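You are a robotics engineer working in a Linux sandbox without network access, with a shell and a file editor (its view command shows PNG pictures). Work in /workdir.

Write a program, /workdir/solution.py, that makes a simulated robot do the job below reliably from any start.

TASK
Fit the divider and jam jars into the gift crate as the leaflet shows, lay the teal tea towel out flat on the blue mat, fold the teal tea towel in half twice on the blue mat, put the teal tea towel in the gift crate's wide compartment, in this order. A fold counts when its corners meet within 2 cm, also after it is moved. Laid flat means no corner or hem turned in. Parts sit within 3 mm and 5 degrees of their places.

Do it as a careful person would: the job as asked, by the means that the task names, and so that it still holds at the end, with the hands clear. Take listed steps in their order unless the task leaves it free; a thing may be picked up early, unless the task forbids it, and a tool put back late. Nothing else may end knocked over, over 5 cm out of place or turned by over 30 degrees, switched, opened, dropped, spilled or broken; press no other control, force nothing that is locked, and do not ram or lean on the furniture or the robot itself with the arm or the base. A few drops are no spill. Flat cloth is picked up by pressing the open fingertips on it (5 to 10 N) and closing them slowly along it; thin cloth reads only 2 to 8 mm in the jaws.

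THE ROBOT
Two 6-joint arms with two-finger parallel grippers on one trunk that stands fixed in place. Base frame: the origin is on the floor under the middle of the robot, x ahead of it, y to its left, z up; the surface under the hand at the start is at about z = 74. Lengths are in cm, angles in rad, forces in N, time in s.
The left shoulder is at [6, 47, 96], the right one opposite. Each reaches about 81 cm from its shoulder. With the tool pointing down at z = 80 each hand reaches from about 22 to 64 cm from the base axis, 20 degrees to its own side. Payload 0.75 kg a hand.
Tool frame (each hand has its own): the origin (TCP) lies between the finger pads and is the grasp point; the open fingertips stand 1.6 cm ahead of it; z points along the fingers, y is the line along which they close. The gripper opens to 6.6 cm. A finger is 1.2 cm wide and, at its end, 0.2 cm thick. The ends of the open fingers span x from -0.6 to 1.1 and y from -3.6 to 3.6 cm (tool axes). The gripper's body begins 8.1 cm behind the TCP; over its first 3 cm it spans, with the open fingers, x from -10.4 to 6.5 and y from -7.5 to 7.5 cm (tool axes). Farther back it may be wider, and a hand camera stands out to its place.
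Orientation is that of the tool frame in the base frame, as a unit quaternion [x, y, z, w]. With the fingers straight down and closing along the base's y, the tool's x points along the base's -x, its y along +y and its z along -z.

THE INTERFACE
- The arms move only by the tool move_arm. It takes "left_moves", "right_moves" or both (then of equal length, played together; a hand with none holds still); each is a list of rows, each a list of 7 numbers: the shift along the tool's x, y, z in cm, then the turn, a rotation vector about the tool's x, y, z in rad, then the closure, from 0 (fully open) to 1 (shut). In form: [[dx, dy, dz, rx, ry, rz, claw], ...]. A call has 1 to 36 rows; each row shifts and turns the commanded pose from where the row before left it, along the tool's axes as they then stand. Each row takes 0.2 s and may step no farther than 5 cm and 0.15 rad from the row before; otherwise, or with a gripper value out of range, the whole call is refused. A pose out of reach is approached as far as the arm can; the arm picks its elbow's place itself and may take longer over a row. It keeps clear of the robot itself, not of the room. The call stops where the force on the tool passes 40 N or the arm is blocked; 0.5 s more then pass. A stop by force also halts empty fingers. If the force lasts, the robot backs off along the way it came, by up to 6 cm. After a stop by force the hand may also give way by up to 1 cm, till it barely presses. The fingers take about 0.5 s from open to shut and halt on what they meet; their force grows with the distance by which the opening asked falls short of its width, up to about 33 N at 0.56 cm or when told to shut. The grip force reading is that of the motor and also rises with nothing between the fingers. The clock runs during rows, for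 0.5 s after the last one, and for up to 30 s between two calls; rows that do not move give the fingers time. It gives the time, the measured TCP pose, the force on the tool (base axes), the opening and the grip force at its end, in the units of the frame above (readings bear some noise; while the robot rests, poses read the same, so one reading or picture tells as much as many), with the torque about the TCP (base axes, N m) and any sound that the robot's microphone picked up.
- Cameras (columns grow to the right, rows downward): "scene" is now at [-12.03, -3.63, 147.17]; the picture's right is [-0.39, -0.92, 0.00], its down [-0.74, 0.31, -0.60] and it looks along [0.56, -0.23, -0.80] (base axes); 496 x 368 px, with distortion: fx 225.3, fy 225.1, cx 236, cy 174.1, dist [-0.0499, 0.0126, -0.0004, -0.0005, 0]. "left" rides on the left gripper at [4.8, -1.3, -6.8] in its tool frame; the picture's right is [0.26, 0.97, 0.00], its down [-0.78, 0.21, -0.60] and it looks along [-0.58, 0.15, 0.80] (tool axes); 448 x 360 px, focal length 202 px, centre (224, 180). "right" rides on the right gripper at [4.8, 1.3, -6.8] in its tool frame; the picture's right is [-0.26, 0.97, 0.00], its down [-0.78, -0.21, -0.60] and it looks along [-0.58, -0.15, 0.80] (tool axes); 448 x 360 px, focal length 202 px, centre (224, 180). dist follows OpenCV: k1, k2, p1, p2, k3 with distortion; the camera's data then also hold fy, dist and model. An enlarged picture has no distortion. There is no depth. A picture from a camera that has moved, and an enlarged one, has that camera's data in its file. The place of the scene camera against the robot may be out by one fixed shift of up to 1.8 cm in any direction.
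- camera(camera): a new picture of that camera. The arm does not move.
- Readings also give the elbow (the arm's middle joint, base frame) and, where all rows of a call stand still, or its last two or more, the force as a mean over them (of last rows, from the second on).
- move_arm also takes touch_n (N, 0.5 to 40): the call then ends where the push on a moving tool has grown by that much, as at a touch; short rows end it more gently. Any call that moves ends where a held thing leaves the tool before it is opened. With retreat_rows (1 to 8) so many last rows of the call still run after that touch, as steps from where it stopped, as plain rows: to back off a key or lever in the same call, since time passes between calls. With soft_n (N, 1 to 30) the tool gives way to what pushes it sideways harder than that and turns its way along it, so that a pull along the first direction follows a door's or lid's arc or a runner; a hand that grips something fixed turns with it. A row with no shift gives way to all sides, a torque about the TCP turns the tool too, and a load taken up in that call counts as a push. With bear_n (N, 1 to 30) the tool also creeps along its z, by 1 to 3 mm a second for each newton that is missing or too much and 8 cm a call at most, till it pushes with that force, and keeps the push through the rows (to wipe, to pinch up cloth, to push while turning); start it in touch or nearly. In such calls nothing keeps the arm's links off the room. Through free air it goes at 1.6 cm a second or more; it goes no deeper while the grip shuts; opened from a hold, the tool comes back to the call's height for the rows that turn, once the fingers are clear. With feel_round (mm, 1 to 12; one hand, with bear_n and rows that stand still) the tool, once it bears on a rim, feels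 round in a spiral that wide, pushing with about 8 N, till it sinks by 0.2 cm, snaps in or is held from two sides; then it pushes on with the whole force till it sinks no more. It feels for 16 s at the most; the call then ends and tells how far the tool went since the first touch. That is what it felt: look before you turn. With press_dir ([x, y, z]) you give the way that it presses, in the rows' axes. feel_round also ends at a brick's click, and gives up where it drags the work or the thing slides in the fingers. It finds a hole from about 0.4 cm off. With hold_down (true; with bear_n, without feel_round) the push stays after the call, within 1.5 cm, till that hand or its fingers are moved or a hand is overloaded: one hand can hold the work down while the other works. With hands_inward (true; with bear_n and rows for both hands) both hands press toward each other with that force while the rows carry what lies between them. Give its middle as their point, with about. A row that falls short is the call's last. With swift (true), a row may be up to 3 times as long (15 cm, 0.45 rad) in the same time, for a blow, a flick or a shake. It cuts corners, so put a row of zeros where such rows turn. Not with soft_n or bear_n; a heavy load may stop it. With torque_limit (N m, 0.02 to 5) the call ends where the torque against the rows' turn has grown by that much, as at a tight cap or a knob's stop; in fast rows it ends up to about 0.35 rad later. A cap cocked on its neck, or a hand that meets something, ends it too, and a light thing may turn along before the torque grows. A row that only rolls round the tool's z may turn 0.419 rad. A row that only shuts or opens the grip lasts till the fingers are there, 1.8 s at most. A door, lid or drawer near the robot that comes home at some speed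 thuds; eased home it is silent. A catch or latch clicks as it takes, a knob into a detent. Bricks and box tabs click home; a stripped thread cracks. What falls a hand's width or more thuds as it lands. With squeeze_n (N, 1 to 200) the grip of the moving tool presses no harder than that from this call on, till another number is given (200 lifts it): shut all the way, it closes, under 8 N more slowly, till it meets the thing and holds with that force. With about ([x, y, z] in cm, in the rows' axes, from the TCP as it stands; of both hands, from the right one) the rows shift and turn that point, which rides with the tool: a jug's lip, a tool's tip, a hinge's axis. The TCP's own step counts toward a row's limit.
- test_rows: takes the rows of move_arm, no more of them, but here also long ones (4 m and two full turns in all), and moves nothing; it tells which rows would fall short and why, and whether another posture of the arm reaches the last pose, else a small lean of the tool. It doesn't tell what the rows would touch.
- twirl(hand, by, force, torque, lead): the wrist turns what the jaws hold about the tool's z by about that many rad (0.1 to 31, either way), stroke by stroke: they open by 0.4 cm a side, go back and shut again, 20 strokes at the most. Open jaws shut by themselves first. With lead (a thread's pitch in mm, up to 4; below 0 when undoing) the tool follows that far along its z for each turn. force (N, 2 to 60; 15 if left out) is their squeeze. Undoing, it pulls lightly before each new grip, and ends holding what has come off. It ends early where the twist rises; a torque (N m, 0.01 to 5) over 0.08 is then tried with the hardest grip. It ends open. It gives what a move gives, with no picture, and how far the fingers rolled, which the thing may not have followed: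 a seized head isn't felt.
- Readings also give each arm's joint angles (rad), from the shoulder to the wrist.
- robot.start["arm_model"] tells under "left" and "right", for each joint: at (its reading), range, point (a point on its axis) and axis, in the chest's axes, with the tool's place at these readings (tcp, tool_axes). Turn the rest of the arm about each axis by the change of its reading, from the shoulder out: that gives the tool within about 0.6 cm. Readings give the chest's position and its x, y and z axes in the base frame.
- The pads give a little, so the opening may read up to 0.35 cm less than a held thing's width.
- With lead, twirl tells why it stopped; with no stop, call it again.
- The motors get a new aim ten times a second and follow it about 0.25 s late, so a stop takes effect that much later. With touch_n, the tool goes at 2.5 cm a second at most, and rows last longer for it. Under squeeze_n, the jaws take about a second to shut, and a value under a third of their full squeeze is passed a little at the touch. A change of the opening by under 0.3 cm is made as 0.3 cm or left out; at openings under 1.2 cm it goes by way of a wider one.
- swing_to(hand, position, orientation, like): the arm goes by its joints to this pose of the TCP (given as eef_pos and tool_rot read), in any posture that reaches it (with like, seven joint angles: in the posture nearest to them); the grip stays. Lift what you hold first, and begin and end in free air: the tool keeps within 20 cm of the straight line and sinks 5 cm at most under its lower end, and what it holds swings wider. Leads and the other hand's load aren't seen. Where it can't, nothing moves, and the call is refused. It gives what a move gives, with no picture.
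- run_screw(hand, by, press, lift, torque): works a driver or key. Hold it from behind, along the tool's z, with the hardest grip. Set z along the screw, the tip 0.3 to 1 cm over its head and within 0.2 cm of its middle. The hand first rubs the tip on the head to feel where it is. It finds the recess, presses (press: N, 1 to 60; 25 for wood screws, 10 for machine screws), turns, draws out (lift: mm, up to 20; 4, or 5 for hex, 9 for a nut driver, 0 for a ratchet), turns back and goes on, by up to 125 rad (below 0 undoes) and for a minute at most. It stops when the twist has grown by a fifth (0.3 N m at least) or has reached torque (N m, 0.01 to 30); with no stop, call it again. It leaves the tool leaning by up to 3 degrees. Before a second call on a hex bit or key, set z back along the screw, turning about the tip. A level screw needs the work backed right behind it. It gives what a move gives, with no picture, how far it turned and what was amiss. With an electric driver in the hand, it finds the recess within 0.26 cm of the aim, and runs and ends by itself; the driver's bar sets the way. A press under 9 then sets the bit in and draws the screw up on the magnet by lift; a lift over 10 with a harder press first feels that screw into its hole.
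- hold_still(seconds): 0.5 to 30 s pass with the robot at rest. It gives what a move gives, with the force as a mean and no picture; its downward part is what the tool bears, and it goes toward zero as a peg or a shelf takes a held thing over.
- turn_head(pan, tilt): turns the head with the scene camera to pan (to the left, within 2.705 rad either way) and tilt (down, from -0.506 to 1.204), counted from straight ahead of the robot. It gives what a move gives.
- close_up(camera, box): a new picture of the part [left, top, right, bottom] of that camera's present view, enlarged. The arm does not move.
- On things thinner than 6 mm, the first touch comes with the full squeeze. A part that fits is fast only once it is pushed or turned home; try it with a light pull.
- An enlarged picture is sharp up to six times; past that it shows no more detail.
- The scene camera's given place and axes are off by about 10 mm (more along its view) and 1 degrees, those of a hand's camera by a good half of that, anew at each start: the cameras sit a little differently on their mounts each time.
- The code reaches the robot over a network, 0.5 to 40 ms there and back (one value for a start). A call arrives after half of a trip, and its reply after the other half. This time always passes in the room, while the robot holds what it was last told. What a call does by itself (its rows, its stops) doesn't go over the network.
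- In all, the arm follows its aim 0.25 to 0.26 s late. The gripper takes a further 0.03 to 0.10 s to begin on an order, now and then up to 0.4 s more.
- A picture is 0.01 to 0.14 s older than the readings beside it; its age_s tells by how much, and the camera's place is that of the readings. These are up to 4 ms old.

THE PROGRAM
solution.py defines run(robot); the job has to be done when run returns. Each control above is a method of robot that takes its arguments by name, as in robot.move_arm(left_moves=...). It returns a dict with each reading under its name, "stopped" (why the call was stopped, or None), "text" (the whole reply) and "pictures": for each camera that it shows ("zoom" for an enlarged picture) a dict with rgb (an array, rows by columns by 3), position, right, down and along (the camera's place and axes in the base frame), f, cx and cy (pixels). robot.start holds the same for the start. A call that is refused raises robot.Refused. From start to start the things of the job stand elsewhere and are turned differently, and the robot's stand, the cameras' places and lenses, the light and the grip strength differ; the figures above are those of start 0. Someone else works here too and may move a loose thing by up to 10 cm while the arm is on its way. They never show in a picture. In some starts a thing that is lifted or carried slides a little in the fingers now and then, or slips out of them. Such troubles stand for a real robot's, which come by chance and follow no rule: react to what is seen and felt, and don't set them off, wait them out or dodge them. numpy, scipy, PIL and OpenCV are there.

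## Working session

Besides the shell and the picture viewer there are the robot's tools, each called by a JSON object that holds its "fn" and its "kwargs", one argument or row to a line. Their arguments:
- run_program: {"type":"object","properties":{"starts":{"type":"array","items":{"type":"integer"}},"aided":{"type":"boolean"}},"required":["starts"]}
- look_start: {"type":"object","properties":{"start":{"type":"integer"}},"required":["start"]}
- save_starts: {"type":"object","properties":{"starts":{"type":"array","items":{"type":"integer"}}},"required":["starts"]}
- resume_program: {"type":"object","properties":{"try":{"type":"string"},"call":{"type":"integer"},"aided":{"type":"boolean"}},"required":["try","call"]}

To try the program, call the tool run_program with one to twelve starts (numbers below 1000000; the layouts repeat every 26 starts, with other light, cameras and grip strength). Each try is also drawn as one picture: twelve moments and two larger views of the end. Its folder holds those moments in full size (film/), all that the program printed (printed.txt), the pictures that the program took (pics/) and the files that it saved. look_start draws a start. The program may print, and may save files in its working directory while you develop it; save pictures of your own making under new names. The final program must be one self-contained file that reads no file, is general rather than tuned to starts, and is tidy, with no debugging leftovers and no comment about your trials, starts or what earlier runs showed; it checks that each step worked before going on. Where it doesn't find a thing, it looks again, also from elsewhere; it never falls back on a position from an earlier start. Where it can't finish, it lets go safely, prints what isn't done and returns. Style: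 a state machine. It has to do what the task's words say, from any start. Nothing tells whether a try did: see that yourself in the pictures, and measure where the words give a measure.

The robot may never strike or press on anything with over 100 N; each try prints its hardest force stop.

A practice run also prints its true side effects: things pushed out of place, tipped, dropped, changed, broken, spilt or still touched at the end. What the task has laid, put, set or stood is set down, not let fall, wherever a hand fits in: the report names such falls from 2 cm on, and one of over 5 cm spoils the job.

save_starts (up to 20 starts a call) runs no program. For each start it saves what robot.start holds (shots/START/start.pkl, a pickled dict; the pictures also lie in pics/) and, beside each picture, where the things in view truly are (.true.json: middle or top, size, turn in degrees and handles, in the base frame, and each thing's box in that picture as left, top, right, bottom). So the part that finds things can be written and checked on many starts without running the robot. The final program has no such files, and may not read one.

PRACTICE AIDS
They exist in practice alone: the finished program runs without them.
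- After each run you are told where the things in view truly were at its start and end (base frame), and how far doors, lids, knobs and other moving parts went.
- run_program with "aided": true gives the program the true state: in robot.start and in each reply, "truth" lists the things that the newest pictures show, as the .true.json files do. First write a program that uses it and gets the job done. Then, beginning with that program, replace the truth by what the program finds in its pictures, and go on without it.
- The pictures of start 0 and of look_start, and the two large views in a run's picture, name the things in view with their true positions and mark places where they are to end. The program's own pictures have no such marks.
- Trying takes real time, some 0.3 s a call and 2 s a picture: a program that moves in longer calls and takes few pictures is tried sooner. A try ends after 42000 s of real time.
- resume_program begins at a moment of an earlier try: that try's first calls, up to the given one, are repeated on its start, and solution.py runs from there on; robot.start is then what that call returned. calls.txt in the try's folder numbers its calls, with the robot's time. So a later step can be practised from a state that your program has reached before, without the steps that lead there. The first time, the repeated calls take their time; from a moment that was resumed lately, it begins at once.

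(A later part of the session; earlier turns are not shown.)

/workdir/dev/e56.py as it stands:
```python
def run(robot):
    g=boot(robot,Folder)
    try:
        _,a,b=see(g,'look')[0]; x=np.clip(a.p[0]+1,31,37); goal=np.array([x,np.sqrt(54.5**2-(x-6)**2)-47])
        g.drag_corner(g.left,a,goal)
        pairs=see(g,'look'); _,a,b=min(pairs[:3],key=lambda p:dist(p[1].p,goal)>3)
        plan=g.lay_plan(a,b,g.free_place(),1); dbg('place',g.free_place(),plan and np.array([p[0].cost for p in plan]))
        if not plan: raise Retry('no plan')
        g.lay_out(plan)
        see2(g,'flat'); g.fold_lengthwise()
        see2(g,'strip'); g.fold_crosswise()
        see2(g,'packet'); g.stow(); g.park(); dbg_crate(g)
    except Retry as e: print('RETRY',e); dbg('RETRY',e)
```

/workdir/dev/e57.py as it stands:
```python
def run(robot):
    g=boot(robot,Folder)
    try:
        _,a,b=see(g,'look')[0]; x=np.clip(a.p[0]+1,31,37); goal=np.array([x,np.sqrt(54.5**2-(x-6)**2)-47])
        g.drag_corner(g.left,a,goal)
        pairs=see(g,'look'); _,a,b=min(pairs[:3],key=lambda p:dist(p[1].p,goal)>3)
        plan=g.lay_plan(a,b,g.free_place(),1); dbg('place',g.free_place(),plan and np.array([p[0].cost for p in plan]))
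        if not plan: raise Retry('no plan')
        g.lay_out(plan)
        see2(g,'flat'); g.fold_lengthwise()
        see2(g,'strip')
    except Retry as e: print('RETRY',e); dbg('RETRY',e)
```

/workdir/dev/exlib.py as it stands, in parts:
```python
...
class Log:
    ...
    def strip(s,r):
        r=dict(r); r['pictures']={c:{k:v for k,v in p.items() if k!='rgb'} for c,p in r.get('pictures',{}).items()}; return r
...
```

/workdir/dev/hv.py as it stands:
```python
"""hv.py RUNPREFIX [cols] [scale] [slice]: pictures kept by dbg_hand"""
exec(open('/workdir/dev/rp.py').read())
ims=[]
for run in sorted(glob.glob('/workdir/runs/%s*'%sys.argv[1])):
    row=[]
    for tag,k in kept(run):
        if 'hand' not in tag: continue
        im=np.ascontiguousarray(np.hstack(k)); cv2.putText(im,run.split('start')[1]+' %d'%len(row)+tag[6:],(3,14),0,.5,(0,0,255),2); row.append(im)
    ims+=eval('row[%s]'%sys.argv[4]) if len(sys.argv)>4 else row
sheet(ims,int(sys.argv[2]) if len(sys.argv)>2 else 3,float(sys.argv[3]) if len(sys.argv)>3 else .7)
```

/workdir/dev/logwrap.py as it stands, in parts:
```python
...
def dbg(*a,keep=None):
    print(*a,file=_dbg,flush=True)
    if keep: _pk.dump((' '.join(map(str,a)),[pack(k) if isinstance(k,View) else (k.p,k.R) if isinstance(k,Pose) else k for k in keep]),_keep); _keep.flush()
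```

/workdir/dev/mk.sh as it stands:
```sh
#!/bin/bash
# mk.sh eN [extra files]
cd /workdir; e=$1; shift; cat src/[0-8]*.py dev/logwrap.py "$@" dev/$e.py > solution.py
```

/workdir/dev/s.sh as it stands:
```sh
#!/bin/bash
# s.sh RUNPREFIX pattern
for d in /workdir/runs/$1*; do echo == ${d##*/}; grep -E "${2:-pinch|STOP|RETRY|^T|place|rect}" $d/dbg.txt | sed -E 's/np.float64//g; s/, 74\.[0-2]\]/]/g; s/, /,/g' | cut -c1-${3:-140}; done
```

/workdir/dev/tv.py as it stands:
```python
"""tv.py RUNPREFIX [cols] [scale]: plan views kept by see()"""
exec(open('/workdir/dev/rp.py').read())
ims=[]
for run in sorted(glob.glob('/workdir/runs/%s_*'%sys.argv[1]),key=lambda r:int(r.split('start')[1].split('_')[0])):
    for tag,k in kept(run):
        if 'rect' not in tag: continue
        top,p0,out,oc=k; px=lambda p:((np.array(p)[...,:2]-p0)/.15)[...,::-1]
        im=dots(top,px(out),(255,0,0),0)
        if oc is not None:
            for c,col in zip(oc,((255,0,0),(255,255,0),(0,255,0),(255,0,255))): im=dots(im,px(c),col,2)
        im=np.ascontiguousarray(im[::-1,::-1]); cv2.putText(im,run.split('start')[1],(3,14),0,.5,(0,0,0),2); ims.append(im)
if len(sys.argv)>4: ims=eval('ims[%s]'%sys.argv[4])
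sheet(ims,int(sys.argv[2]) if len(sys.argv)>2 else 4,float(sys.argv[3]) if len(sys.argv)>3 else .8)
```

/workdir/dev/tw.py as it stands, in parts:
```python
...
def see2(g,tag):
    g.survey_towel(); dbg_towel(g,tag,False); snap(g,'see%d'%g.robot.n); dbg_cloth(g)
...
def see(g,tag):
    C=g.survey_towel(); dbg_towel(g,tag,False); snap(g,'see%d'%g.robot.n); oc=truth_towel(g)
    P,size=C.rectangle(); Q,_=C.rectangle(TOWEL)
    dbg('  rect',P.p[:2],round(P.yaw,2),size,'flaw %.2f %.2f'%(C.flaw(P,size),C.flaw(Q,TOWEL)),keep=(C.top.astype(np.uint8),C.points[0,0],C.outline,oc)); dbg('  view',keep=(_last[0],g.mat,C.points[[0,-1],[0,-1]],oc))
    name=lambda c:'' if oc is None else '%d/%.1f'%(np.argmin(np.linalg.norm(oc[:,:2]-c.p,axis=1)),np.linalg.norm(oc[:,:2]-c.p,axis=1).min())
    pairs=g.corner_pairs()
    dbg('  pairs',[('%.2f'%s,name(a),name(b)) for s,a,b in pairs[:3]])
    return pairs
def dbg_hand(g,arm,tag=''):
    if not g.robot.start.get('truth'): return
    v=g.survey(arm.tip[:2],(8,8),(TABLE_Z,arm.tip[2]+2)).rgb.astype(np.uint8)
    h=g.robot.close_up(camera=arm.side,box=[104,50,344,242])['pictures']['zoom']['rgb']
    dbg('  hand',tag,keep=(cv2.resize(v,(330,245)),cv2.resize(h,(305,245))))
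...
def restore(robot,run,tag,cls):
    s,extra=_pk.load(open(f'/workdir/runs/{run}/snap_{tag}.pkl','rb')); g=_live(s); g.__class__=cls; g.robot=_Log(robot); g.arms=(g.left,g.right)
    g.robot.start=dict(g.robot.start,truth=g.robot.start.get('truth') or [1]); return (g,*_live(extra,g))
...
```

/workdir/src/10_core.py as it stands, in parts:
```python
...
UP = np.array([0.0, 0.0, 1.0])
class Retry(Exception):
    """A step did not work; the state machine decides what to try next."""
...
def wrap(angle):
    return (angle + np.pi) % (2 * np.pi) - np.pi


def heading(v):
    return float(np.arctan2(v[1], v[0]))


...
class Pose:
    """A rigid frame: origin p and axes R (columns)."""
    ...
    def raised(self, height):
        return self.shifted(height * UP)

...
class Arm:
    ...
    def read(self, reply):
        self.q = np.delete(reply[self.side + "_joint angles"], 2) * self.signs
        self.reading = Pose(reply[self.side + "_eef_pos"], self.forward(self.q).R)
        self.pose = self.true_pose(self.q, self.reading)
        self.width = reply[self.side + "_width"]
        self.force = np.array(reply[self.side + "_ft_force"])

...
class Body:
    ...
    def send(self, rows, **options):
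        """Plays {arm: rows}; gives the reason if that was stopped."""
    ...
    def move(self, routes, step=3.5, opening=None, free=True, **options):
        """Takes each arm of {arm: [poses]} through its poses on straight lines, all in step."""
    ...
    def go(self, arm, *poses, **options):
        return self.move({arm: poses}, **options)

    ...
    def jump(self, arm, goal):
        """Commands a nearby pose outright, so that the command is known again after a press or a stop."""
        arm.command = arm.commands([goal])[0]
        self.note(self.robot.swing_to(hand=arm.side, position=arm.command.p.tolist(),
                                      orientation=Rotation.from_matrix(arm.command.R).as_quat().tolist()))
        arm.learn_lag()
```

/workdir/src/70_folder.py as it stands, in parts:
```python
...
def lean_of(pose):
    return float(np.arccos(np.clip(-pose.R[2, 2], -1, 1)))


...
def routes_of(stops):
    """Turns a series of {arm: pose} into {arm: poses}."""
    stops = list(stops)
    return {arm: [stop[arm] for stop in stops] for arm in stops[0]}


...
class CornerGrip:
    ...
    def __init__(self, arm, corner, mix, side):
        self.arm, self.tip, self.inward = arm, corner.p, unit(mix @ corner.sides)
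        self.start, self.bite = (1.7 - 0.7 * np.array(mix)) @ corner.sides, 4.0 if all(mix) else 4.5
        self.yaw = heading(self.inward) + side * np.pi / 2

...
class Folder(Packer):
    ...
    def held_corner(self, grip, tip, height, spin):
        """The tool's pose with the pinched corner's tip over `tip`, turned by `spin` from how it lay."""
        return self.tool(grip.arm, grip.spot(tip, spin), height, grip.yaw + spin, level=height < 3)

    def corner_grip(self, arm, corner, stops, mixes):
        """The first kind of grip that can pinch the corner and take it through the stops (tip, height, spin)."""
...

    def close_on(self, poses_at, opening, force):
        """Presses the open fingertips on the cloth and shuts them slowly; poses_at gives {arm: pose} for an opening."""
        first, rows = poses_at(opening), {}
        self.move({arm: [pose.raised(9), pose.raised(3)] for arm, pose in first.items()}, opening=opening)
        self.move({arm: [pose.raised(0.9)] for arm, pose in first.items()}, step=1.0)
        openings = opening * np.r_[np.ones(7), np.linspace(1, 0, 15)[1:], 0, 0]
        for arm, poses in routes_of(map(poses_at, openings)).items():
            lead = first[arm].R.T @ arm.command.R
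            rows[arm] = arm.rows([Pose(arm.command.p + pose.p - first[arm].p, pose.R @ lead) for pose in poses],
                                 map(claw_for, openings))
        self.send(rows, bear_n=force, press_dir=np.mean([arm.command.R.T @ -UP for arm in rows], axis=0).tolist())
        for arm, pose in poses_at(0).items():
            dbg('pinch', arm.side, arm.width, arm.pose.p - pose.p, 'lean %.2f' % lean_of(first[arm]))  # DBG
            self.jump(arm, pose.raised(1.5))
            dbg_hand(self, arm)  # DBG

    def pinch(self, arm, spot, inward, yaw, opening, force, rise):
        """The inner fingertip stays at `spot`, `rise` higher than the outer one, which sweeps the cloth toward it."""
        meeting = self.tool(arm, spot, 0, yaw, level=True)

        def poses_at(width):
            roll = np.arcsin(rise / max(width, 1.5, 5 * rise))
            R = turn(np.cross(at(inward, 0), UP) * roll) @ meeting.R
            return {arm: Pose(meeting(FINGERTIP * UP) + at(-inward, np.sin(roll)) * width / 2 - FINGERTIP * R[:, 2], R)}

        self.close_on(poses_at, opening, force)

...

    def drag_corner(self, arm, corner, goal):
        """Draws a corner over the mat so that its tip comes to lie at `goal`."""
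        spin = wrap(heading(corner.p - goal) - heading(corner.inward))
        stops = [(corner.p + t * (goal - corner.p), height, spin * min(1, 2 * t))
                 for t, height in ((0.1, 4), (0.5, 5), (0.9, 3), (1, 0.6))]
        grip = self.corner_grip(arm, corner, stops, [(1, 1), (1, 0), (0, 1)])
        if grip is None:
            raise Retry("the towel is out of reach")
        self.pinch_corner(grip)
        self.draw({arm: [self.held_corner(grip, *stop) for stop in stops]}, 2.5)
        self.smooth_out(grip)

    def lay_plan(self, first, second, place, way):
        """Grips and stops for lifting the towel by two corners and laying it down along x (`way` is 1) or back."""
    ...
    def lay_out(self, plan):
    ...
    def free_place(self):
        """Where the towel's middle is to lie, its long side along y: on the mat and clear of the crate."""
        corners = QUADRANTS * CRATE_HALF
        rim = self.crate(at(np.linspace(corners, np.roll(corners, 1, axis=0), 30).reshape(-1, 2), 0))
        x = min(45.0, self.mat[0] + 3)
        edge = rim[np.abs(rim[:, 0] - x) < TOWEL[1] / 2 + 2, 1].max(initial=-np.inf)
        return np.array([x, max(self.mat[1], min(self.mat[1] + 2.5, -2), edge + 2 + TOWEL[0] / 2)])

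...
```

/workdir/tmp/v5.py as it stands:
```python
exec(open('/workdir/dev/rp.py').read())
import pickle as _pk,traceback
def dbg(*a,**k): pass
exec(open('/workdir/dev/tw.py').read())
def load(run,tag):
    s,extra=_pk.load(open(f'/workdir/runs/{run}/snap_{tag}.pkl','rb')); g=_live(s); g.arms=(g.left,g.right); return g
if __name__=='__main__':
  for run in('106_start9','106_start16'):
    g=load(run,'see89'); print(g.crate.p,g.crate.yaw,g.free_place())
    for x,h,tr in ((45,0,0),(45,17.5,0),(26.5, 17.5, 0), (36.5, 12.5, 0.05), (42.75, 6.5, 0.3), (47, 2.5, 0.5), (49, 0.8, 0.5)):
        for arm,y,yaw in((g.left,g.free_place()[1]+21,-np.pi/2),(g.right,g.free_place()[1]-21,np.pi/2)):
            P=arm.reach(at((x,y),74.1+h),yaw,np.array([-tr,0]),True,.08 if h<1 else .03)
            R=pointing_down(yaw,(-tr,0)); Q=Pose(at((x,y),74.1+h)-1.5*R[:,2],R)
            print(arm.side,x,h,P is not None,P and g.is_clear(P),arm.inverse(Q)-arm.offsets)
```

View /workdir/tmp/m.png

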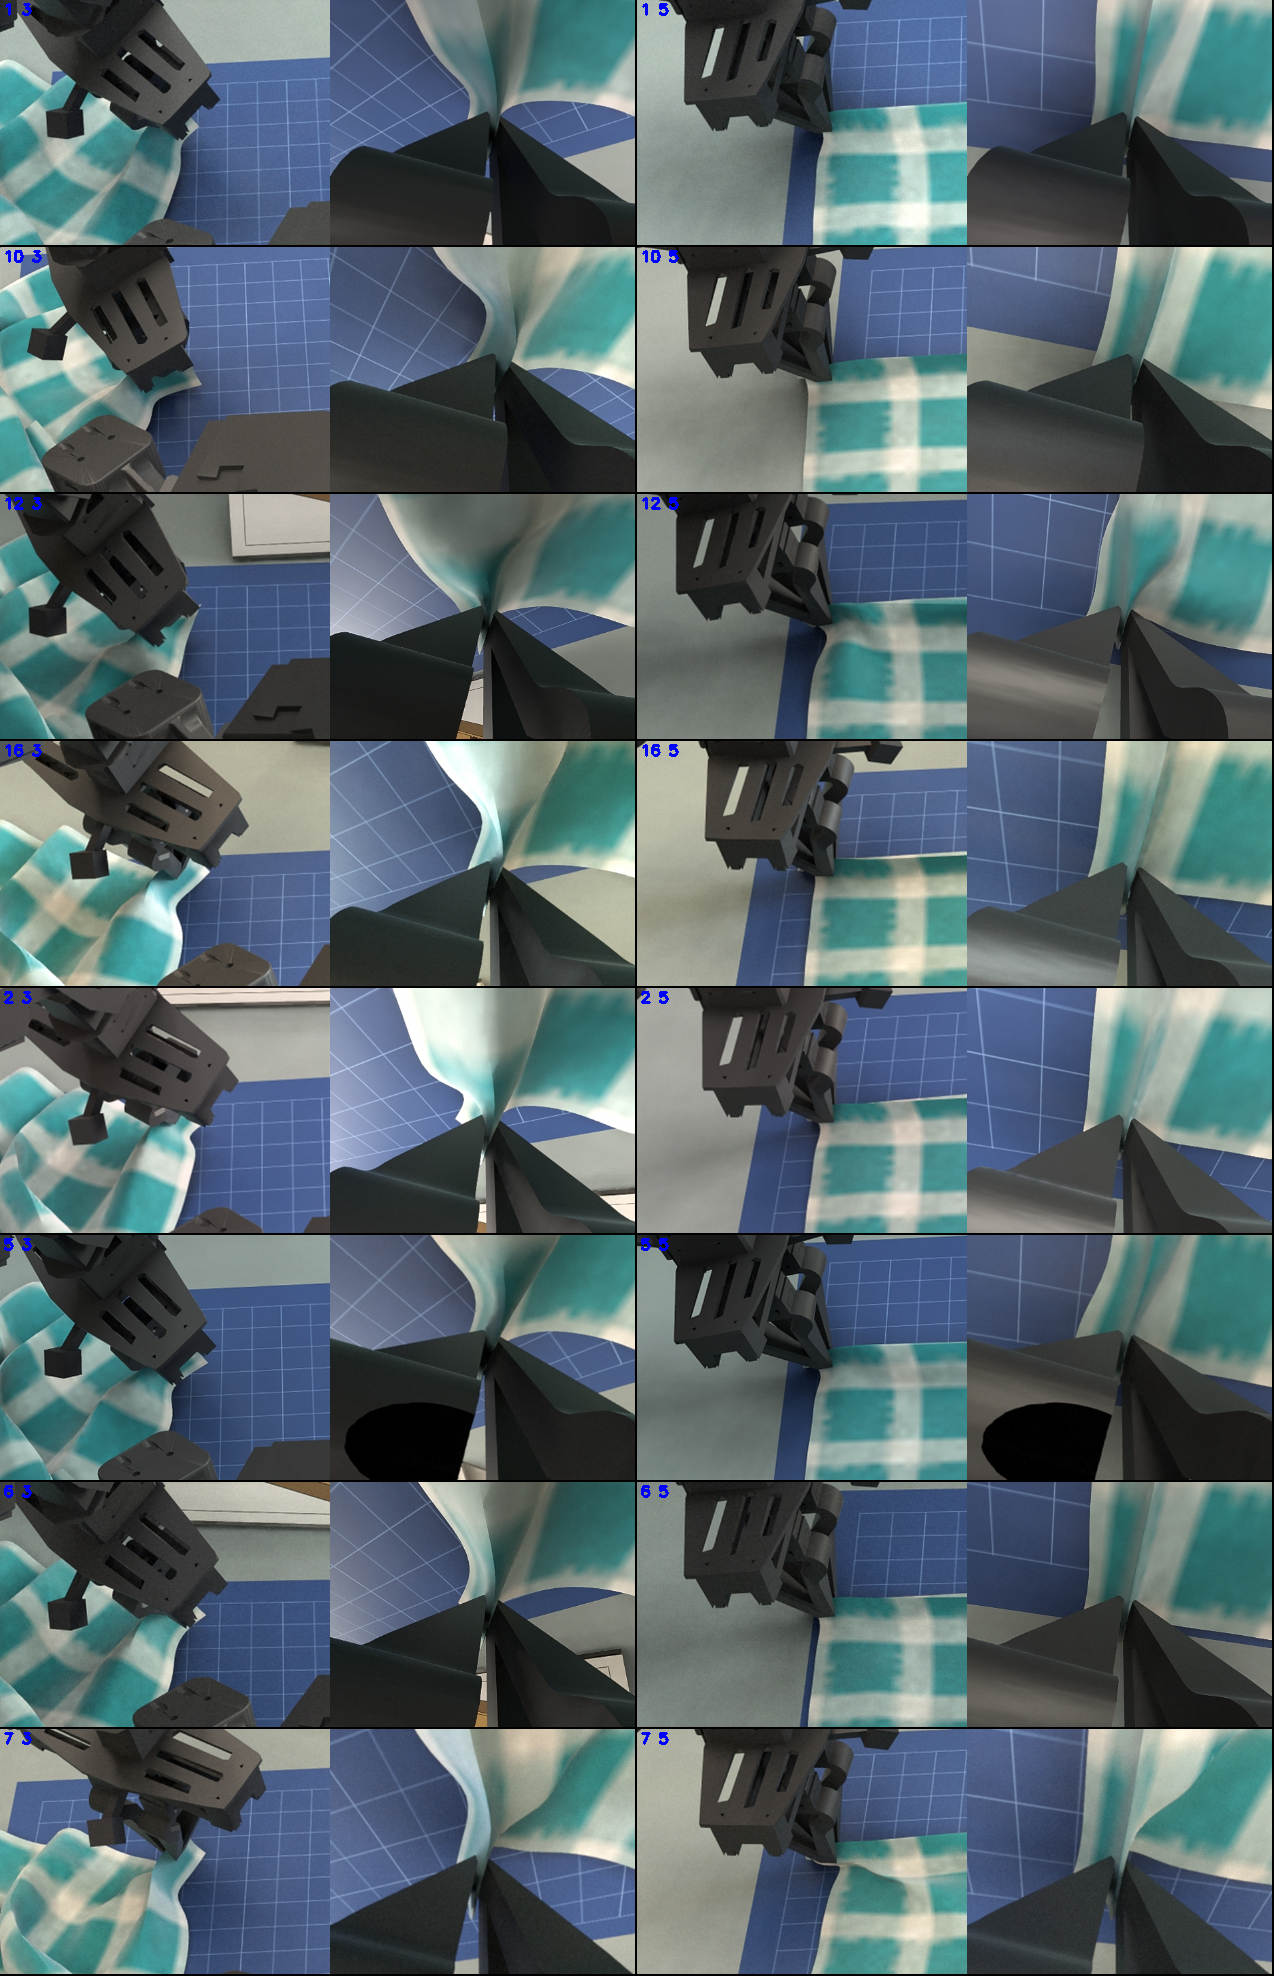

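```bash
cd /workdir && python3 dev/hv.py '110_start[16][02]' 3 0.8 '2:7:2'; cp tmp/m.png tmp/m2.png;  python3 dev/hv.py '110_start[67]' 3 0.8 '2:7:2'; python3 -c "
import cv2,numpy as np
cv2.imwrite('tmp/m.png',np.vstack([cv2.imread('tmp/m2.png'),cv2.imread('tmp/m.png')]))"
```

```text
(no output)
```

View /workdir/tmp/m.png

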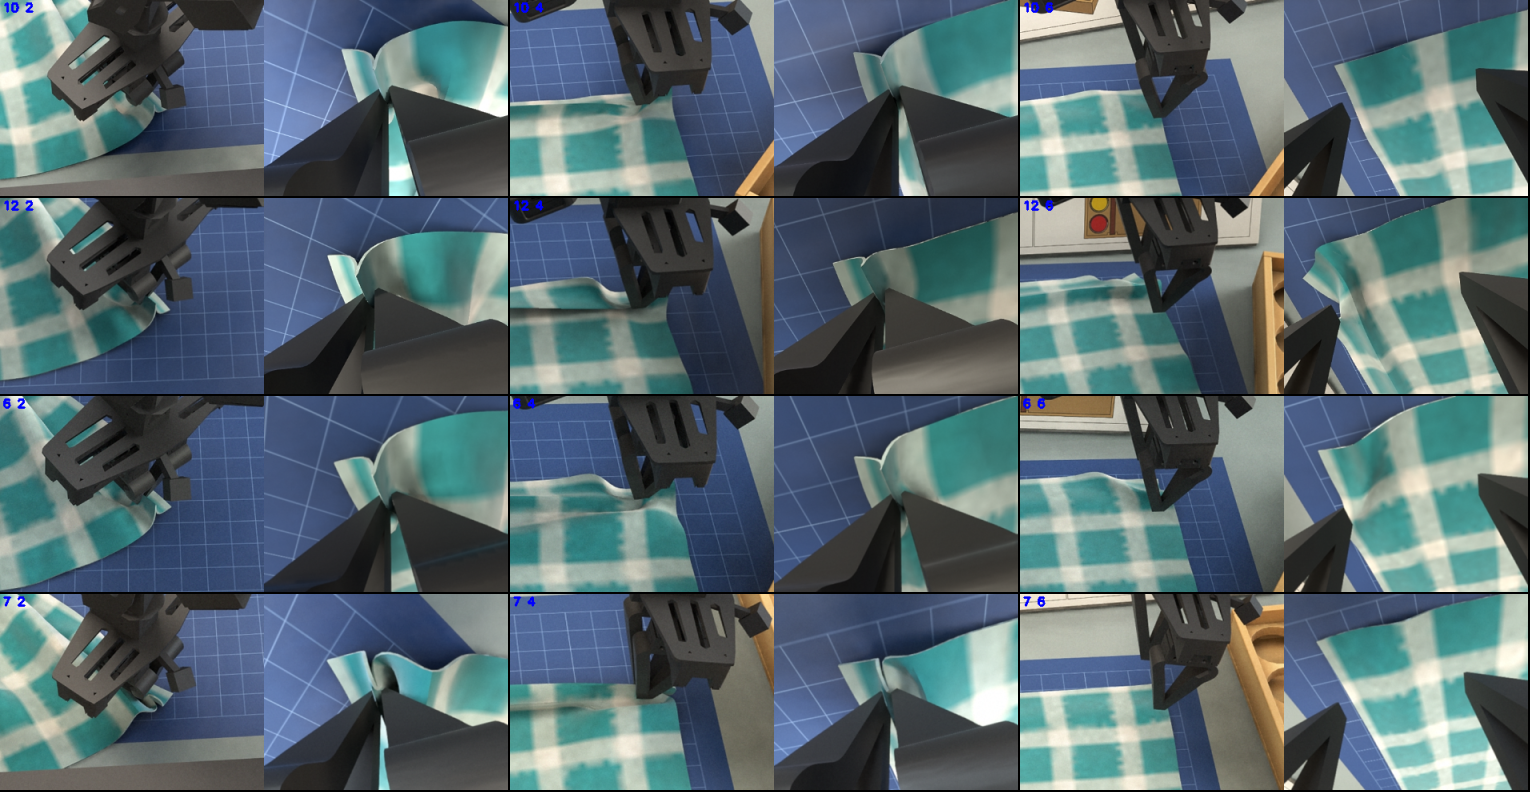

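```bash
cd /workdir && python3 - <<'EOF'
p='src/70_folder.py'; s=open(p).read()
s=s.replace("(1.7 - 0.7 * np.array(mix)) @ corner.sides, 4.0 if all(mix) else 4.5","(1.0 if all(mix) else 1.5) * corner.sides.sum(axis=0), 4.0 if all(mix) else 4.5")
open(p,'w').write(s)
EOF
cat >> dev/tw.py <<'EOF'
def last(robot,cls):
    q=open('/workdir/tmp/run').read().split('\n'); run,tag=q[0].split()[:2]
    if len(q)>1 and q[1].strip(): open('/workdir/tmp/run','w').write('\n'.join(q[1:]))
    dbg('FROM',run,tag); return restore(robot,run,tag,cls)
EOF
cat > dev/e59.py <<'EOF'
def run(robot):
    g,=last(robot,Folder)
    try:
        pairs=see(g,'look'); _,a,b=min(pairs[:3],key=lambda p:p[1].p[0]>40 or p[1].p[1]>5)
        g.lay_out(g.lay_plan(a,b,g.free_place(),1))
        see2(g,'flat')
    except Retry as e: print('RETRY',e); dbg('RETRY',e)
EOF
bash dev/mk.sh e59 dev/tw.py; printf '110_start12 see62\n110_start6 see62\n109_start9 see62\n' > tmp/run
```

```text
(no output)
```

{"fn": "resume_program", "kwargs": {
  "try": "110_start12",
  "call": 62,
  "aided": true
}}

```text
start 12: the program ran to its end; ended at 157 s after 34 calls; force stops 0; side effects: none; picture: runs/111_start12/film.png
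truly, at the start (base frame, cm): crate divider middle [45.8, -45.3, 77.0], turned -103.0 degrees; strawberry jam jar middle [47.7, -57.8, 78.0], turned -103.0 degrees; quince jam jar middle [53.3, -52.4, 78.0], turned -103.0 degrees; gooseberry jam jar middle [38.9, -55.8, 78.0], turned -103.0 degrees; rhubarb jam jar middle [36.1, -48.5, 78.0], turned -103.0 degrees; blackberry jam jar middle [44.7, -50.4, 78.0], turned -103.0 degrees; teal tea towel middle [48.3, 22.9, 75.5], its own corners [[52.8, 5.2, 74.1], [67.4, 14.2, 74.1], [29.7, 28.8, 74.1], [34.4, 16.7, 74.1]], 37% lying open; blue mat top [45.0, -7.0, 74.0], turned -90.0 degrees; gift crate's wide compartment top [44.5, -51.2, 74.6], turned -103.0 degrees; gift crate middle [45.3, -47.7, 76.1], turned -103.0 degrees
truly, at the end (base frame, cm): crate divider middle [45.8, -45.3, 77.0], turned -103.0 degrees; strawberry jam jar middle [47.7, -57.8, 78.0], turned -103.0 degrees; quince jam jar middle [53.3, -52.4, 78.0], turned -103.0 degrees; gooseberry jam jar middle [38.9, -55.8, 78.0], turned -103.0 degrees; rhubarb jam jar middle [36.1, -48.5, 78.0], turned -103.0 degrees; blackberry jam jar middle [44.7, -50.4, 78.0], turned -103.0 degrees; teal tea towel middle [44.0, -6.8, 74.2], its own corners [[59.0, 16.4, 74.1], [26.1, 14.6, 74.1], [30.2, -30.2, 74.1], [60.2, -27.7, 74.1]], 94% lying open; blue mat top [45.0, -7.0, 74.0], turned -90.0 degrees; gift crate's wide compartment top [44.5, -51.2, 74.6], turned -103.0 degrees; gift crate middle [45.3, -47.7, 76.1], turned -103.0 degrees
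```

{"fn": "resume_program", "kwargs": {
  "try": "110_start6",
  "call": 62,
  "aided": true
}}

```text
start 6: the program ran to its end; ended at 152 s after 34 calls; force stops 0; side effects: none; picture: runs/112_start6/film.png
truly, at the start (base frame, cm): crate divider middle [43.1, -50.1, 77.0], turned 58.0 degrees; strawberry jam jar middle [45.6, -37.7, 78.0], turned 58.0 degrees; quince jam jar middle [38.5, -40.9, 78.0], turned 58.0 degrees; gooseberry jam jar middle [53.2, -42.6, 78.0], turned 58.0 degrees; rhubarb jam jar middle [53.3, -50.4, 78.0], turned 58.0 degrees; blackberry jam jar middle [45.9, -45.6, 78.0], turned 58.0 degrees; teal tea towel middle [46.9, 21.2, 75.5], its own corners [[56.6, 5.7, 74.1], [67.7, 18.8, 74.1], [27.4, 21.1, 74.1], [35.4, 11.0, 74.1]], 37% lying open; blue mat top [45.0, -7.0, 74.0], turned -90.0 degrees; gift crate's wide compartment top [46.3, -45.0, 74.6], turned 58.0 degrees; gift crate middle [44.4, -48.0, 76.1], turned 58.0 degrees
truly, at the end (base frame, cm): crate divider middle [43.1, -50.1, 77.0], turned 58.0 degrees; strawberry jam jar middle [45.6, -37.7, 78.0], turned 58.0 degrees; quince jam jar middle [38.5, -40.9, 78.0], turned 58.0 degrees; gooseberry jam jar middle [53.2, -42.6, 78.0], turned 58.0 degrees; rhubarb jam jar middle [53.3, -50.4, 78.0], turned 58.0 degrees; blackberry jam jar middle [45.9, -45.6, 78.0], turned 58.0 degrees; teal tea towel middle [46.6, -5.3, 74.2], its own corners [[62.2, 18.2, 74.2], [28.7, 16.2, 74.1], [32.0, -28.6, 74.1], [62.4, -25.1, 74.1]], 94% lying open; blue mat top [45.0, -7.0, 74.0], turned -90.0 degrees; gift crate's wide compartment top [46.3, -45.0, 74.6], turned 58.0 degrees; gift crate middle [44.4, -48.0, 76.1], turned 58.0 degrees
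```

{"fn": "resume_program", "kwargs": {
  "try": "109_start9",
  "call": 62,
  "aided": true
}}

```text
start 9: the program ran to its end; ended at 161 s after 41 calls; force stops 0; side effects: none; picture: runs/113_start9/film.png
truly, at the start (base frame, cm): crate divider middle [49.2, -46.9, 77.0], turned 24.0 degrees; strawberry jam jar middle [58.2, -38.0, 78.0], turned 24.0 degrees; quince jam jar middle [50.5, -36.7, 78.0], turned 24.0 degrees; gooseberry jam jar middle [61.8, -46.2, 78.0], turned 24.0 degrees; rhubarb jam jar middle [57.6, -52.8, 78.0], turned 24.0 degrees; blackberry jam jar middle [54.1, -44.8, 78.0], turned 24.0 degrees; teal tea towel middle [41.4, 19.9, 75.4], its own corners [[53.7, 6.3, 74.1], [62.3, 21.1, 74.1], [22.2, 16.3, 74.1], [31.5, 7.5, 74.1]], 37% lying open; blue mat top [45.0, -7.0, 74.0], turned -90.0 degrees; gift crate's wide compartment top [54.8, -44.5, 74.6], turned 24.0 degrees; gift crate middle [51.5, -45.9, 76.1], turned 24.0 degrees
truly, at the end (base frame, cm): crate divider middle [49.2, -46.9, 77.0], turned 24.0 degrees; strawberry jam jar middle [58.2, -38.0, 78.0], turned 24.0 degrees; quince jam jar middle [50.5, -36.7, 78.0], turned 24.0 degrees; gooseberry jam jar middle [61.8, -46.2, 78.0], turned 24.0 degrees; rhubarb jam jar middle [57.6, -52.8, 78.0], turned 24.0 degrees; blackberry jam jar middle [54.1, -44.8, 78.0], turned 24.0 degrees; teal tea towel middle [46.7, -4.6, 74.1], its own corners [[61.8, 19.3, 74.1], [28.5, 16.7, 74.1], [32.2, -28.2, 74.1], [63.6, -24.5, 74.1]], 98% lying open; blue mat top [45.0, -7.0, 74.0], turned -90.0 degrees; gift crate's wide compartment top [54.8, -44.5, 74.6], turned 24.0 degrees; gift crate middle [51.5, -45.9, 76.1], turned 24.0 degrees
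```

```bash
cd /workdir && python3 tmp/v6.py '11[1-3]'; bash dev/s.sh '11[1-3]' 'pinch|flat|RETRY' 130; python3 dev/hv.py '11[1-3]' 3 0.8 '0:5:2'
```

```text
111_start12 25 4 l outer-up 0.008 z 1.10 -> -0.029 z 0.13 yaw 1.5 drag 0.3 len 32.9 | r outer-up 0.000 z 0.84 -> -0.024 z 0.30 yaw 1.6 drag 1.1 len 30.1 |
112_start6 25 4 l outer-up 0.006 z 0.85 -> -0.026 z 0.16 yaw 1.5 drag 2.3 len 33.6 | r outer-up 0.009 z 1.24 -> -0.013 z 0.35 yaw 1.6 drag 4.7 len 30.6 |
113_start9 32 4 l outer-up 0.006 z 0.75 -> -0.015 z 0.24 yaw 1.5 drag 2.4 len 33.4 | r outer-up 0.002 z 0.89 -> -0.015 z 0.32 yaw 1.6 drag 6.0 len 31.6 |
== 111_start12
pinch right 0.24 [ 0.5  -0.    0.04] lean 0.12
pinch left 0.21 [ 0.28 -1.17  0.1 ] lean 0.50
T 34 flat w 5.95 5.98 top 75.7 open 0.94 [[59.0,16.4],[26.1,14.6],[30.2,-30.2],[60.2,-27.7]] gaps []
== 112_start6
pinch right 0.59 [ 0.45 -0.19  0.23] lean 0.12
pinch left 0.2 [-0.18 -0.6   0.06] lean 0.46
T 34 flat w 5.97 6.04 top 75.9 open 0.94 [[62.2,18.2],[28.7,16.2],[32.0,-28.6],[62.4,-25.1]] gaps []
== 113_start9
pinch right 0.0 [0.42 0.06 0.19] lean 0.12
pinch right 0.28 [ 0.74 -0.15  0.07] lean 0.16
pinch left 0.21 [-0.19 -0.7   0.12] lean 0.32
T 41 flat w 6.05 6.61 top 75.9 open 0.98 [[61.8,19.3],[28.5,16.7],[32.2,-28.2],[63.6,-24.5]] gaps []
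```

View /workdir/tmp/m.png

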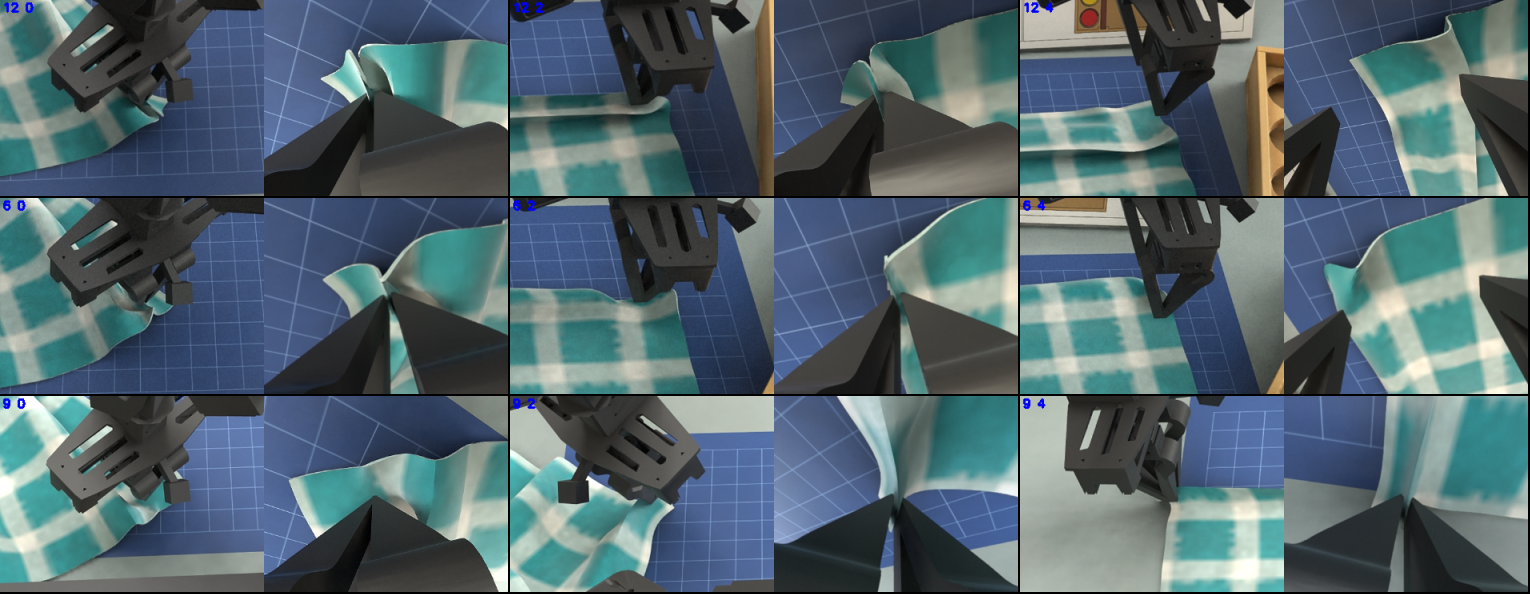

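```bash
cd /workdir && python3 - <<'EOF'
p='src/70_folder.py'; s=open(p).read()
s=s.replace("(1.0 if all(mix) else 1.5) * corner.sides.sum(axis=0), 4.0 if all(mix) else 4.5","(1.7 - 0.7 * np.array(mix)) @ corner.sides, 4.0 if all(mix) else 4.5")
a=s.index('    def close_on('); b=s.index('    def pinch(self')
s=s[:a]+'''    def stroke(self, stops, openings, force):
        """Presses the fingertips on the cloth and takes them through the stops ({arm: pose}) and their openings."""
        first, rows, wait = stops[0], {}, 7
        self.move({arm: [pose.raised(9), pose.raised(3)] for arm, pose in first.items()}, opening=openings[0])
        self.move({arm: [pose.raised(0.9)] for arm, pose in first.items()}, step=1.0)
        for arm, poses in routes_of([first] * wait + stops).items():
            lead = first[arm].R.T @ arm.command.R
            rows[arm] = arm.rows([Pose(arm.command.p + pose.p - first[arm].p, pose.R @ lead) for pose in poses],
                                 map(claw_for, [openings[0]] * wait + list(openings)))
        self.send(rows, bear_n=force, press_dir=np.mean([arm.command.R.T @ -UP for arm in rows], axis=0).tolist())
        for arm, pose in stops[-1].items():
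            dbg('pinch', arm.side, arm.width, arm.pose.p - pose.p, 'lean %.2f' % lean_of(first[arm]))  # DBG
            self.jump(arm, pose.raised(1.5))
            dbg_hand(self, arm)  # DBG

    def close_on(self, poses_at, opening, force):
        """Shuts the fingers slowly along the cloth; poses_at gives {arm: pose} for an opening."""
        openings = opening * np.r_[np.linspace(1, 0, 15), 0, 0]
        self.stroke([poses_at(width) for width in openings], openings, force)

'''+s[b:]
s=s.replace('''    def drag_corner(self''','''    def slide_corner(self, arm, corner, goal):
        """Wipes a corner over the mat under the fingertips, which leaves no crease in it."""
        spin = wrap(heading(corner.p - goal) - heading(corner.inward))
        stops = [(corner.p + t * (goal - corner.p), 0, spin * t) for t in np.linspace(0, 1, 27)]
        grip = self.corner_grip(arm, corner, stops, [(1, 1)])
        if grip is None:
            raise Retry("the towel is out of reach")
        grip.bite = 1.5
        self.stroke([{arm: self.held_corner(grip, *stop)} for stop in stops], [1.5] * len(stops), 4)
        self.go(arm, arm.pose.raised(4))

    def drag_corner(self''')
open(p,'w').write(s)
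EOF
sed -i 's/drag_corner/slide_corner/' dev/e57.py dev/e56.py; bash dev/mk.sh e57 dev/tw.py
```

```text
(no output)
```

{"fn": "run_program", "kwargs": {
  "starts": [6,9,12,2],
  "aided": true
}}

```text
start 6: the program ran to its end; ended at 182 s after 108 calls; force stops 0; side effects: none; picture: runs/114_start6/film.png
truly, at the start (base frame, cm): crate divider middle [43.1, -50.1, 77.0], turned 58.0 degrees; strawberry jam jar middle [45.6, -37.7, 78.0], turned 58.0 degrees; quince jam jar middle [38.5, -40.9, 78.0], turned 58.0 degrees; gooseberry jam jar middle [53.2, -42.6, 78.0], turned 58.0 degrees; rhubarb jam jar middle [53.3, -50.4, 78.0], turned 58.0 degrees; blackberry jam jar middle [45.9, -45.6, 78.0], turned 58.0 degrees; teal tea towel middle [46.9, 21.2, 75.5], its own corners [[56.6, 5.7, 74.1], [67.7, 18.8, 74.1], [27.4, 21.1, 74.1], [35.4, 11.0, 74.1]], 37% lying open; blue mat top [45.0, -7.0, 74.0], turned -90.0 degrees; gift crate's wide compartment top [46.3, -45.0, 74.6], turned 58.0 degrees; gift crate middle [44.4, -48.0, 76.1], turned 58.0 degrees
truly, at the end (base frame, cm): crate divider middle [43.1, -50.1, 77.0], turned 58.0 degrees; strawberry jam jar middle [45.6, -37.7, 78.0], turned 58.0 degrees; quince jam jar middle [38.5, -40.9, 78.0], turned 58.0 degrees; gooseberry jam jar middle [53.2, -42.6, 78.0], turned 58.0 degrees; rhubarb jam jar middle [53.3, -50.4, 78.0], turned 58.0 degrees; blackberry jam jar middle [45.9, -45.6, 78.0], turned 58.0 degrees; teal tea towel middle [38.0, -3.3, 74.2], its own corners [[30.1, 19.5, 74.1], [30.0, 19.3, 74.2], [30.6, -25.9, 74.3], [30.5, -26.1, 74.1]], 50% lying open; blue mat top [45.0, -7.0, 74.0], turned -90.0 degrees; gift crate's wide compartment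 top [46.3, -45.0, 74.6], turned 58.0 degrees; gift crate middle [44.4, -48.0, 76.1], turned 58.0 degrees

start 9: the program ran to its end; ended at 184 s after 109 calls; force stops 0; side effects: none; picture: runs/114_start9/film.png
truly, at the start (base frame, cm): crate divider middle [49.2, -46.9, 77.0], turned 24.0 degrees; strawberry jam jar middle [58.2, -38.0, 78.0], turned 24.0 degrees; quince jam jar middle [50.5, -36.7, 78.0], turned 24.0 degrees; gooseberry jam jar middle [61.8, -46.2, 78.0], turned 24.0 degrees; rhubarb jam jar middle [57.6, -52.8, 78.0], turned 24.0 degrees; blackberry jam jar middle [54.1, -44.8, 78.0], turned 24.0 degrees; teal tea towel middle [41.4, 19.9, 75.4], its own corners [[53.7, 6.3, 74.1], [62.3, 21.1, 74.1], [22.2, 16.3, 74.1], [31.5, 7.5, 74.1]], 37% lying open; blue mat top [45.0, -7.0, 74.0], turned -90.0 degrees; gift crate's wide compartment top [54.8, -44.5, 74.6], turned 24.0 degrees; gift crate middle [51.5, -45.9, 76.1], turned 24.0 degrees
truly, at the end (base frame, cm): crate divider middle [49.2, -46.9, 77.0], turned 24.0 degrees; strawberry jam jar middle [58.2, -38.0, 78.0], turned 24.0 degrees; quince jam jar middle [50.5, -36.7, 78.0], turned 24.0 degrees; gooseberry jam jar middle [61.8, -46.2, 78.0], turned 24.0 degrees; rhubarb jam jar middle [57.6, -52.8, 78.0], turned 24.0 degrees; blackberry jam jar middle [54.1, -44.8, 78.0], turned 24.0 degrees; teal tea towel middle [37.6, -2.5, 74.2], its own corners [[29.9, 20.4, 74.1], [29.7, 20.1, 74.2], [30.2, -25.2, 74.3], [30.2, -25.3, 74.1]], 50% lying open; blue mat top [45.0, -7.0, 74.0], turned -90.0 degrees; gift crate's wide compartment top [54.8, -44.5, 74.6], turned 24.0 degrees; gift crate middle [51.5, -45.9, 76.1], turned 24.0 degrees

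start 12: the program ran to its end; ended at 188 s after 108 calls; force stops 0; side effects: none; picture: runs/114_start12/film.png
truly, at the start (base frame, cm): crate divider middle [45.8, -45.3, 77.0], turned -103.0 degrees; strawberry jam jar middle [47.7, -57.8, 78.0], turned -103.0 degrees; quince jam jar middle [53.3, -52.4, 78.0], turned -103.0 degrees; gooseberry jam jar middle [38.9, -55.8, 78.0], turned -103.0 degrees; rhubarb jam jar middle [36.1, -48.5, 78.0], turned -103.0 degrees; blackberry jam jar middle [44.7, -50.4, 78.0], turned -103.0 degrees; teal tea towel middle [48.3, 22.9, 75.5], its own corners [[52.8, 5.2, 74.1], [67.4, 14.2, 74.1], [29.7, 28.8, 74.1], [34.4, 16.7, 74.1]], 37% lying open; blue mat top [45.0, -7.0, 74.0], turned -90.0 degrees; gift crate's wide compartment top [44.5, -51.2, 74.6], turned -103.0 degrees; gift crate middle [45.3, -47.7, 76.1], turned -103.0 degrees
truly, at the end (base frame, cm): crate divider middle [45.8, -45.3, 77.0], turned -103.0 degrees; strawberry jam jar middle [47.7, -57.8, 78.0], turned -103.0 degrees; quince jam jar middle [53.3, -52.4, 78.0], turned -103.0 degrees; gooseberry jam jar middle [38.9, -55.8, 78.0], turned -103.0 degrees; rhubarb jam jar middle [36.1, -48.5, 78.0], turned -103.0 degrees; blackberry jam jar middle [44.7, -50.4, 78.0], turned -103.0 degrees; teal tea towel middle [37.7, -4.5, 74.2], its own corners [[29.8, 18.3, 74.1], [29.8, 18.2, 74.3], [30.2, -27.0, 74.3], [30.0, -27.3, 74.1]], 50% lying open; blue mat top [45.0, -7.0, 74.0], turned -90.0 degrees; gift crate's wide compartment top [44.5, -51.2, 74.6], turned -103.0 degrees; gift crate middle [45.3, -47.7, 76.1], turned -103.0 degrees

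start 2: the program ran to its end; ended at 183 s after 109 calls; force stops 0; side effects: none; picture: runs/114_start2/film.png
truly, at the start (base frame, cm): crate divider middle [50.6, -40.5, 77.0], turned -5.0 degrees; strawberry jam jar middle [62.7, -37.0, 78.0], turned -5.0 degrees; quince jam jar middle [56.6, -32.2, 78.0], turned -5.0 degrees; gooseberry jam jar middle [62.0, -45.9, 78.0], turned -5.0 degrees; rhubarb jam jar middle [55.2, -49.7, 78.0], turned -5.0 degrees; blackberry jam jar middle [55.9, -40.9, 78.0], turned -5.0 degrees; teal tea towel middle [47.5, 28.4, 75.5], its own corners [[52.0, 10.7, 74.1], [66.6, 19.8, 74.1], [28.9, 34.3, 74.1], [33.5, 22.2, 74.1]], 37% lying open; blue mat top [45.0, 3.0, 74.0], turned -90.0 degrees; gift crate's wide compartment top [56.7, -41.0, 74.6], turned -5.0 degrees; gift crate middle [53.1, -40.7, 76.1], turned -5.0 degrees
truly, at the end (base frame, cm): crate divider middle [50.6, -40.5, 77.0], turned -5.0 degrees; strawberry jam jar middle [62.7, -37.0, 78.0], turned -5.0 degrees; quince jam jar middle [56.6, -32.2, 78.0], turned -5.0 degrees; gooseberry jam jar middle [62.0, -45.9, 78.0], turned -5.0 degrees; rhubarb jam jar middle [55.2, -49.7, 78.0], turned -5.0 degrees; blackberry jam jar middle [55.9, -40.9, 78.0], turned -5.0 degrees; teal tea towel middle [37.8, 3.5, 74.2], its own corners [[30.0, 26.2, 74.1], [29.9, 26.2, 74.3], [30.2, -19.0, 74.3], [30.2, -19.4, 74.1]], 50% lying open; blue mat top [45.0, 3.0, 74.0], turned -90.0 degrees; gift crate's wide compartment top [56.7, -41.0, 74.6], turned -5.0 degrees; gift crate middle [53.1, -40.7, 76.1], turned -5.0 degrees
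```

```bash
cd /workdir && python3 tmp/v6.py 114; bash dev/s.sh 114 'pinch|flat|RETRY|strip|pairs' 130 | grep -v 'lean 0.00'; python3 dev/tv.py 114 4 0.7
```

```text
114_start12 80 4 l outer-up -0.000 z 0.75 -> -0.022 z 0.24 yaw 1.5 drag 2.2 len 33.3 | r outer-up -0.007 z 0.42 -> -0.016 z 0.27 yaw 1.7 drag 2.1 len 33.3 |
114_start2 80 4 l outer-up -0.008 z 0.67 -> -0.035 z 0.39 yaw 1.5 drag 2.1 len 33.5 | r outer-up -0.004 z 0.30 -> -0.017 z 0.07 yaw 1.6 drag 1.9 len 33.4 |
114_start6 80 4 l outer-up 0.003 z 0.48 -> -0.026 z 0.22 yaw 1.5 drag 2.2 len 33.4 | r outer-up -0.001 z 0.69 -> -0.021 z 0.34 yaw 1.7 drag 2.2 len 33.3 |
114_start9 80 4 l outer-up -0.003 z 0.46 -> -0.022 z 0.24 yaw 1.5 drag 2.4 len 33.4 | r outer-up -0.010 z 0.41 -> -0.025 z 0.27 yaw 1.7 drag 2.3 len 33.3 |
== 114_start12
  pairs [('1.37','3/0.2','0/0.2'),('1.01','2/1.1','0/0.2'),('0.93','0/0.2','1/3.5')]
  pairs [('1.50','2/0.2','3/0.1'),('1.46','3/0.1','0/0.2'),('1.36','1/3.4','2/0.2')]
pinch right 0.24 [ 0.91 -0.25 -0.01] lean 0.16
pinch left 0.38 [-0.41 -0.91  0.14] lean 0.46
T 89 flat w 6.02 6.05 top 74.6 open 0.98 [[61.8,17.7],[28.5,17.9],[28.9,-27.4],[62.2,-27.1]] gaps []
T 108 strip w 2.52 2.52 top 75.6 open 0.5 [[29.8,18.3],[29.8,18.2,74.3],[30.2,-27.0,74.3],[30.0,-27.3]] gaps [0.2,0.4]
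== 114_start2
  pairs [('1.41','3/0.1','0/0.1'),('1.08','2/1.5','0/0.1'),('0.95','1/3.4','2/1.5')]
  pairs [('1.54','3/0.1','0/0.2'),('1.51','2/0.4','3/0.1'),('1.38','1/3.7','2/0.4')]
pinch right 0.26 [ 0.98 -0.17  0.1 ] lean 0.16
pinch left 0.22 [ 0.35 -1.09  0.15] lean 0.36
T 89 flat w 5.97 5.97 top 74.8 open 0.99 [[61.8,25.6],[28.3,25.3],[29.1,-20.0],[62.5,-19.7]] gaps []
T 109 strip w 2.53 2.55 top 75.6 open 0.5 [[30.0,26.2],[29.9,26.2,74.3],[30.2,-19.0,74.3],[30.2,-19.4]] gaps [0.2,0.4]
== 114_start6
  pairs [('1.31','3/0.5','0/0.5'),('1.05','2/0.7','0/0.5'),('0.86','1/3.0','2/0.7')]
  pairs [('1.46','3/0.5','0/0.6'),('1.12','1/2.9','2/0.2'),('1.01','2/0.2','3/0.5')]
pinch right 0.26 [ 0.66 -0.12  0.18] lean 0.14
pinch left 0.36 [-0.35 -0.9   0.06] lean 0.42
T 89 flat w 6.01 6.04 top 74.7 open 0.98 [[62.3,19.2],[28.9,19.1],[29.5,-26.1],[62.8,-26.0]] gaps []
T 108 strip w 2.51 2.48 top 75.6 open 0.5 [[30.1,19.5],[30.0,19.3],[30.6,-25.9,74.3],[30.5,-26.1]] gaps [0.2,0.3]
== 114_start9
  pairs [('1.32','3/0.4','0/0.4'),('1.05','2/1.0','0/0.4'),('0.85','1/3.0','2/1.0')]
  pairs [('1.46','3/0.2','0/0.2'),('1.14','1/3.0','2/1.5'),('1.10','2/1.5','0/0.2')]
pinch right 0.24 [ 1.1  -0.16  0.09] lean 0.16
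pinch left 0.24 [-0.43 -0.8   0.12] lean 0.30
T 89 flat w 5.95 6.02 top 74.8 open 0.99 [[62.1,19.6],[28.7,19.6],[29.2,-25.7],[62.5,-25.5]] gaps []
T 109 strip w 2.52 2.48 top 75.7 open 0.5 [[29.9,20.4],[29.7,20.1],[30.2,-25.2,74.3],[30.2,-25.3]] gaps [0.4,0.2]
```

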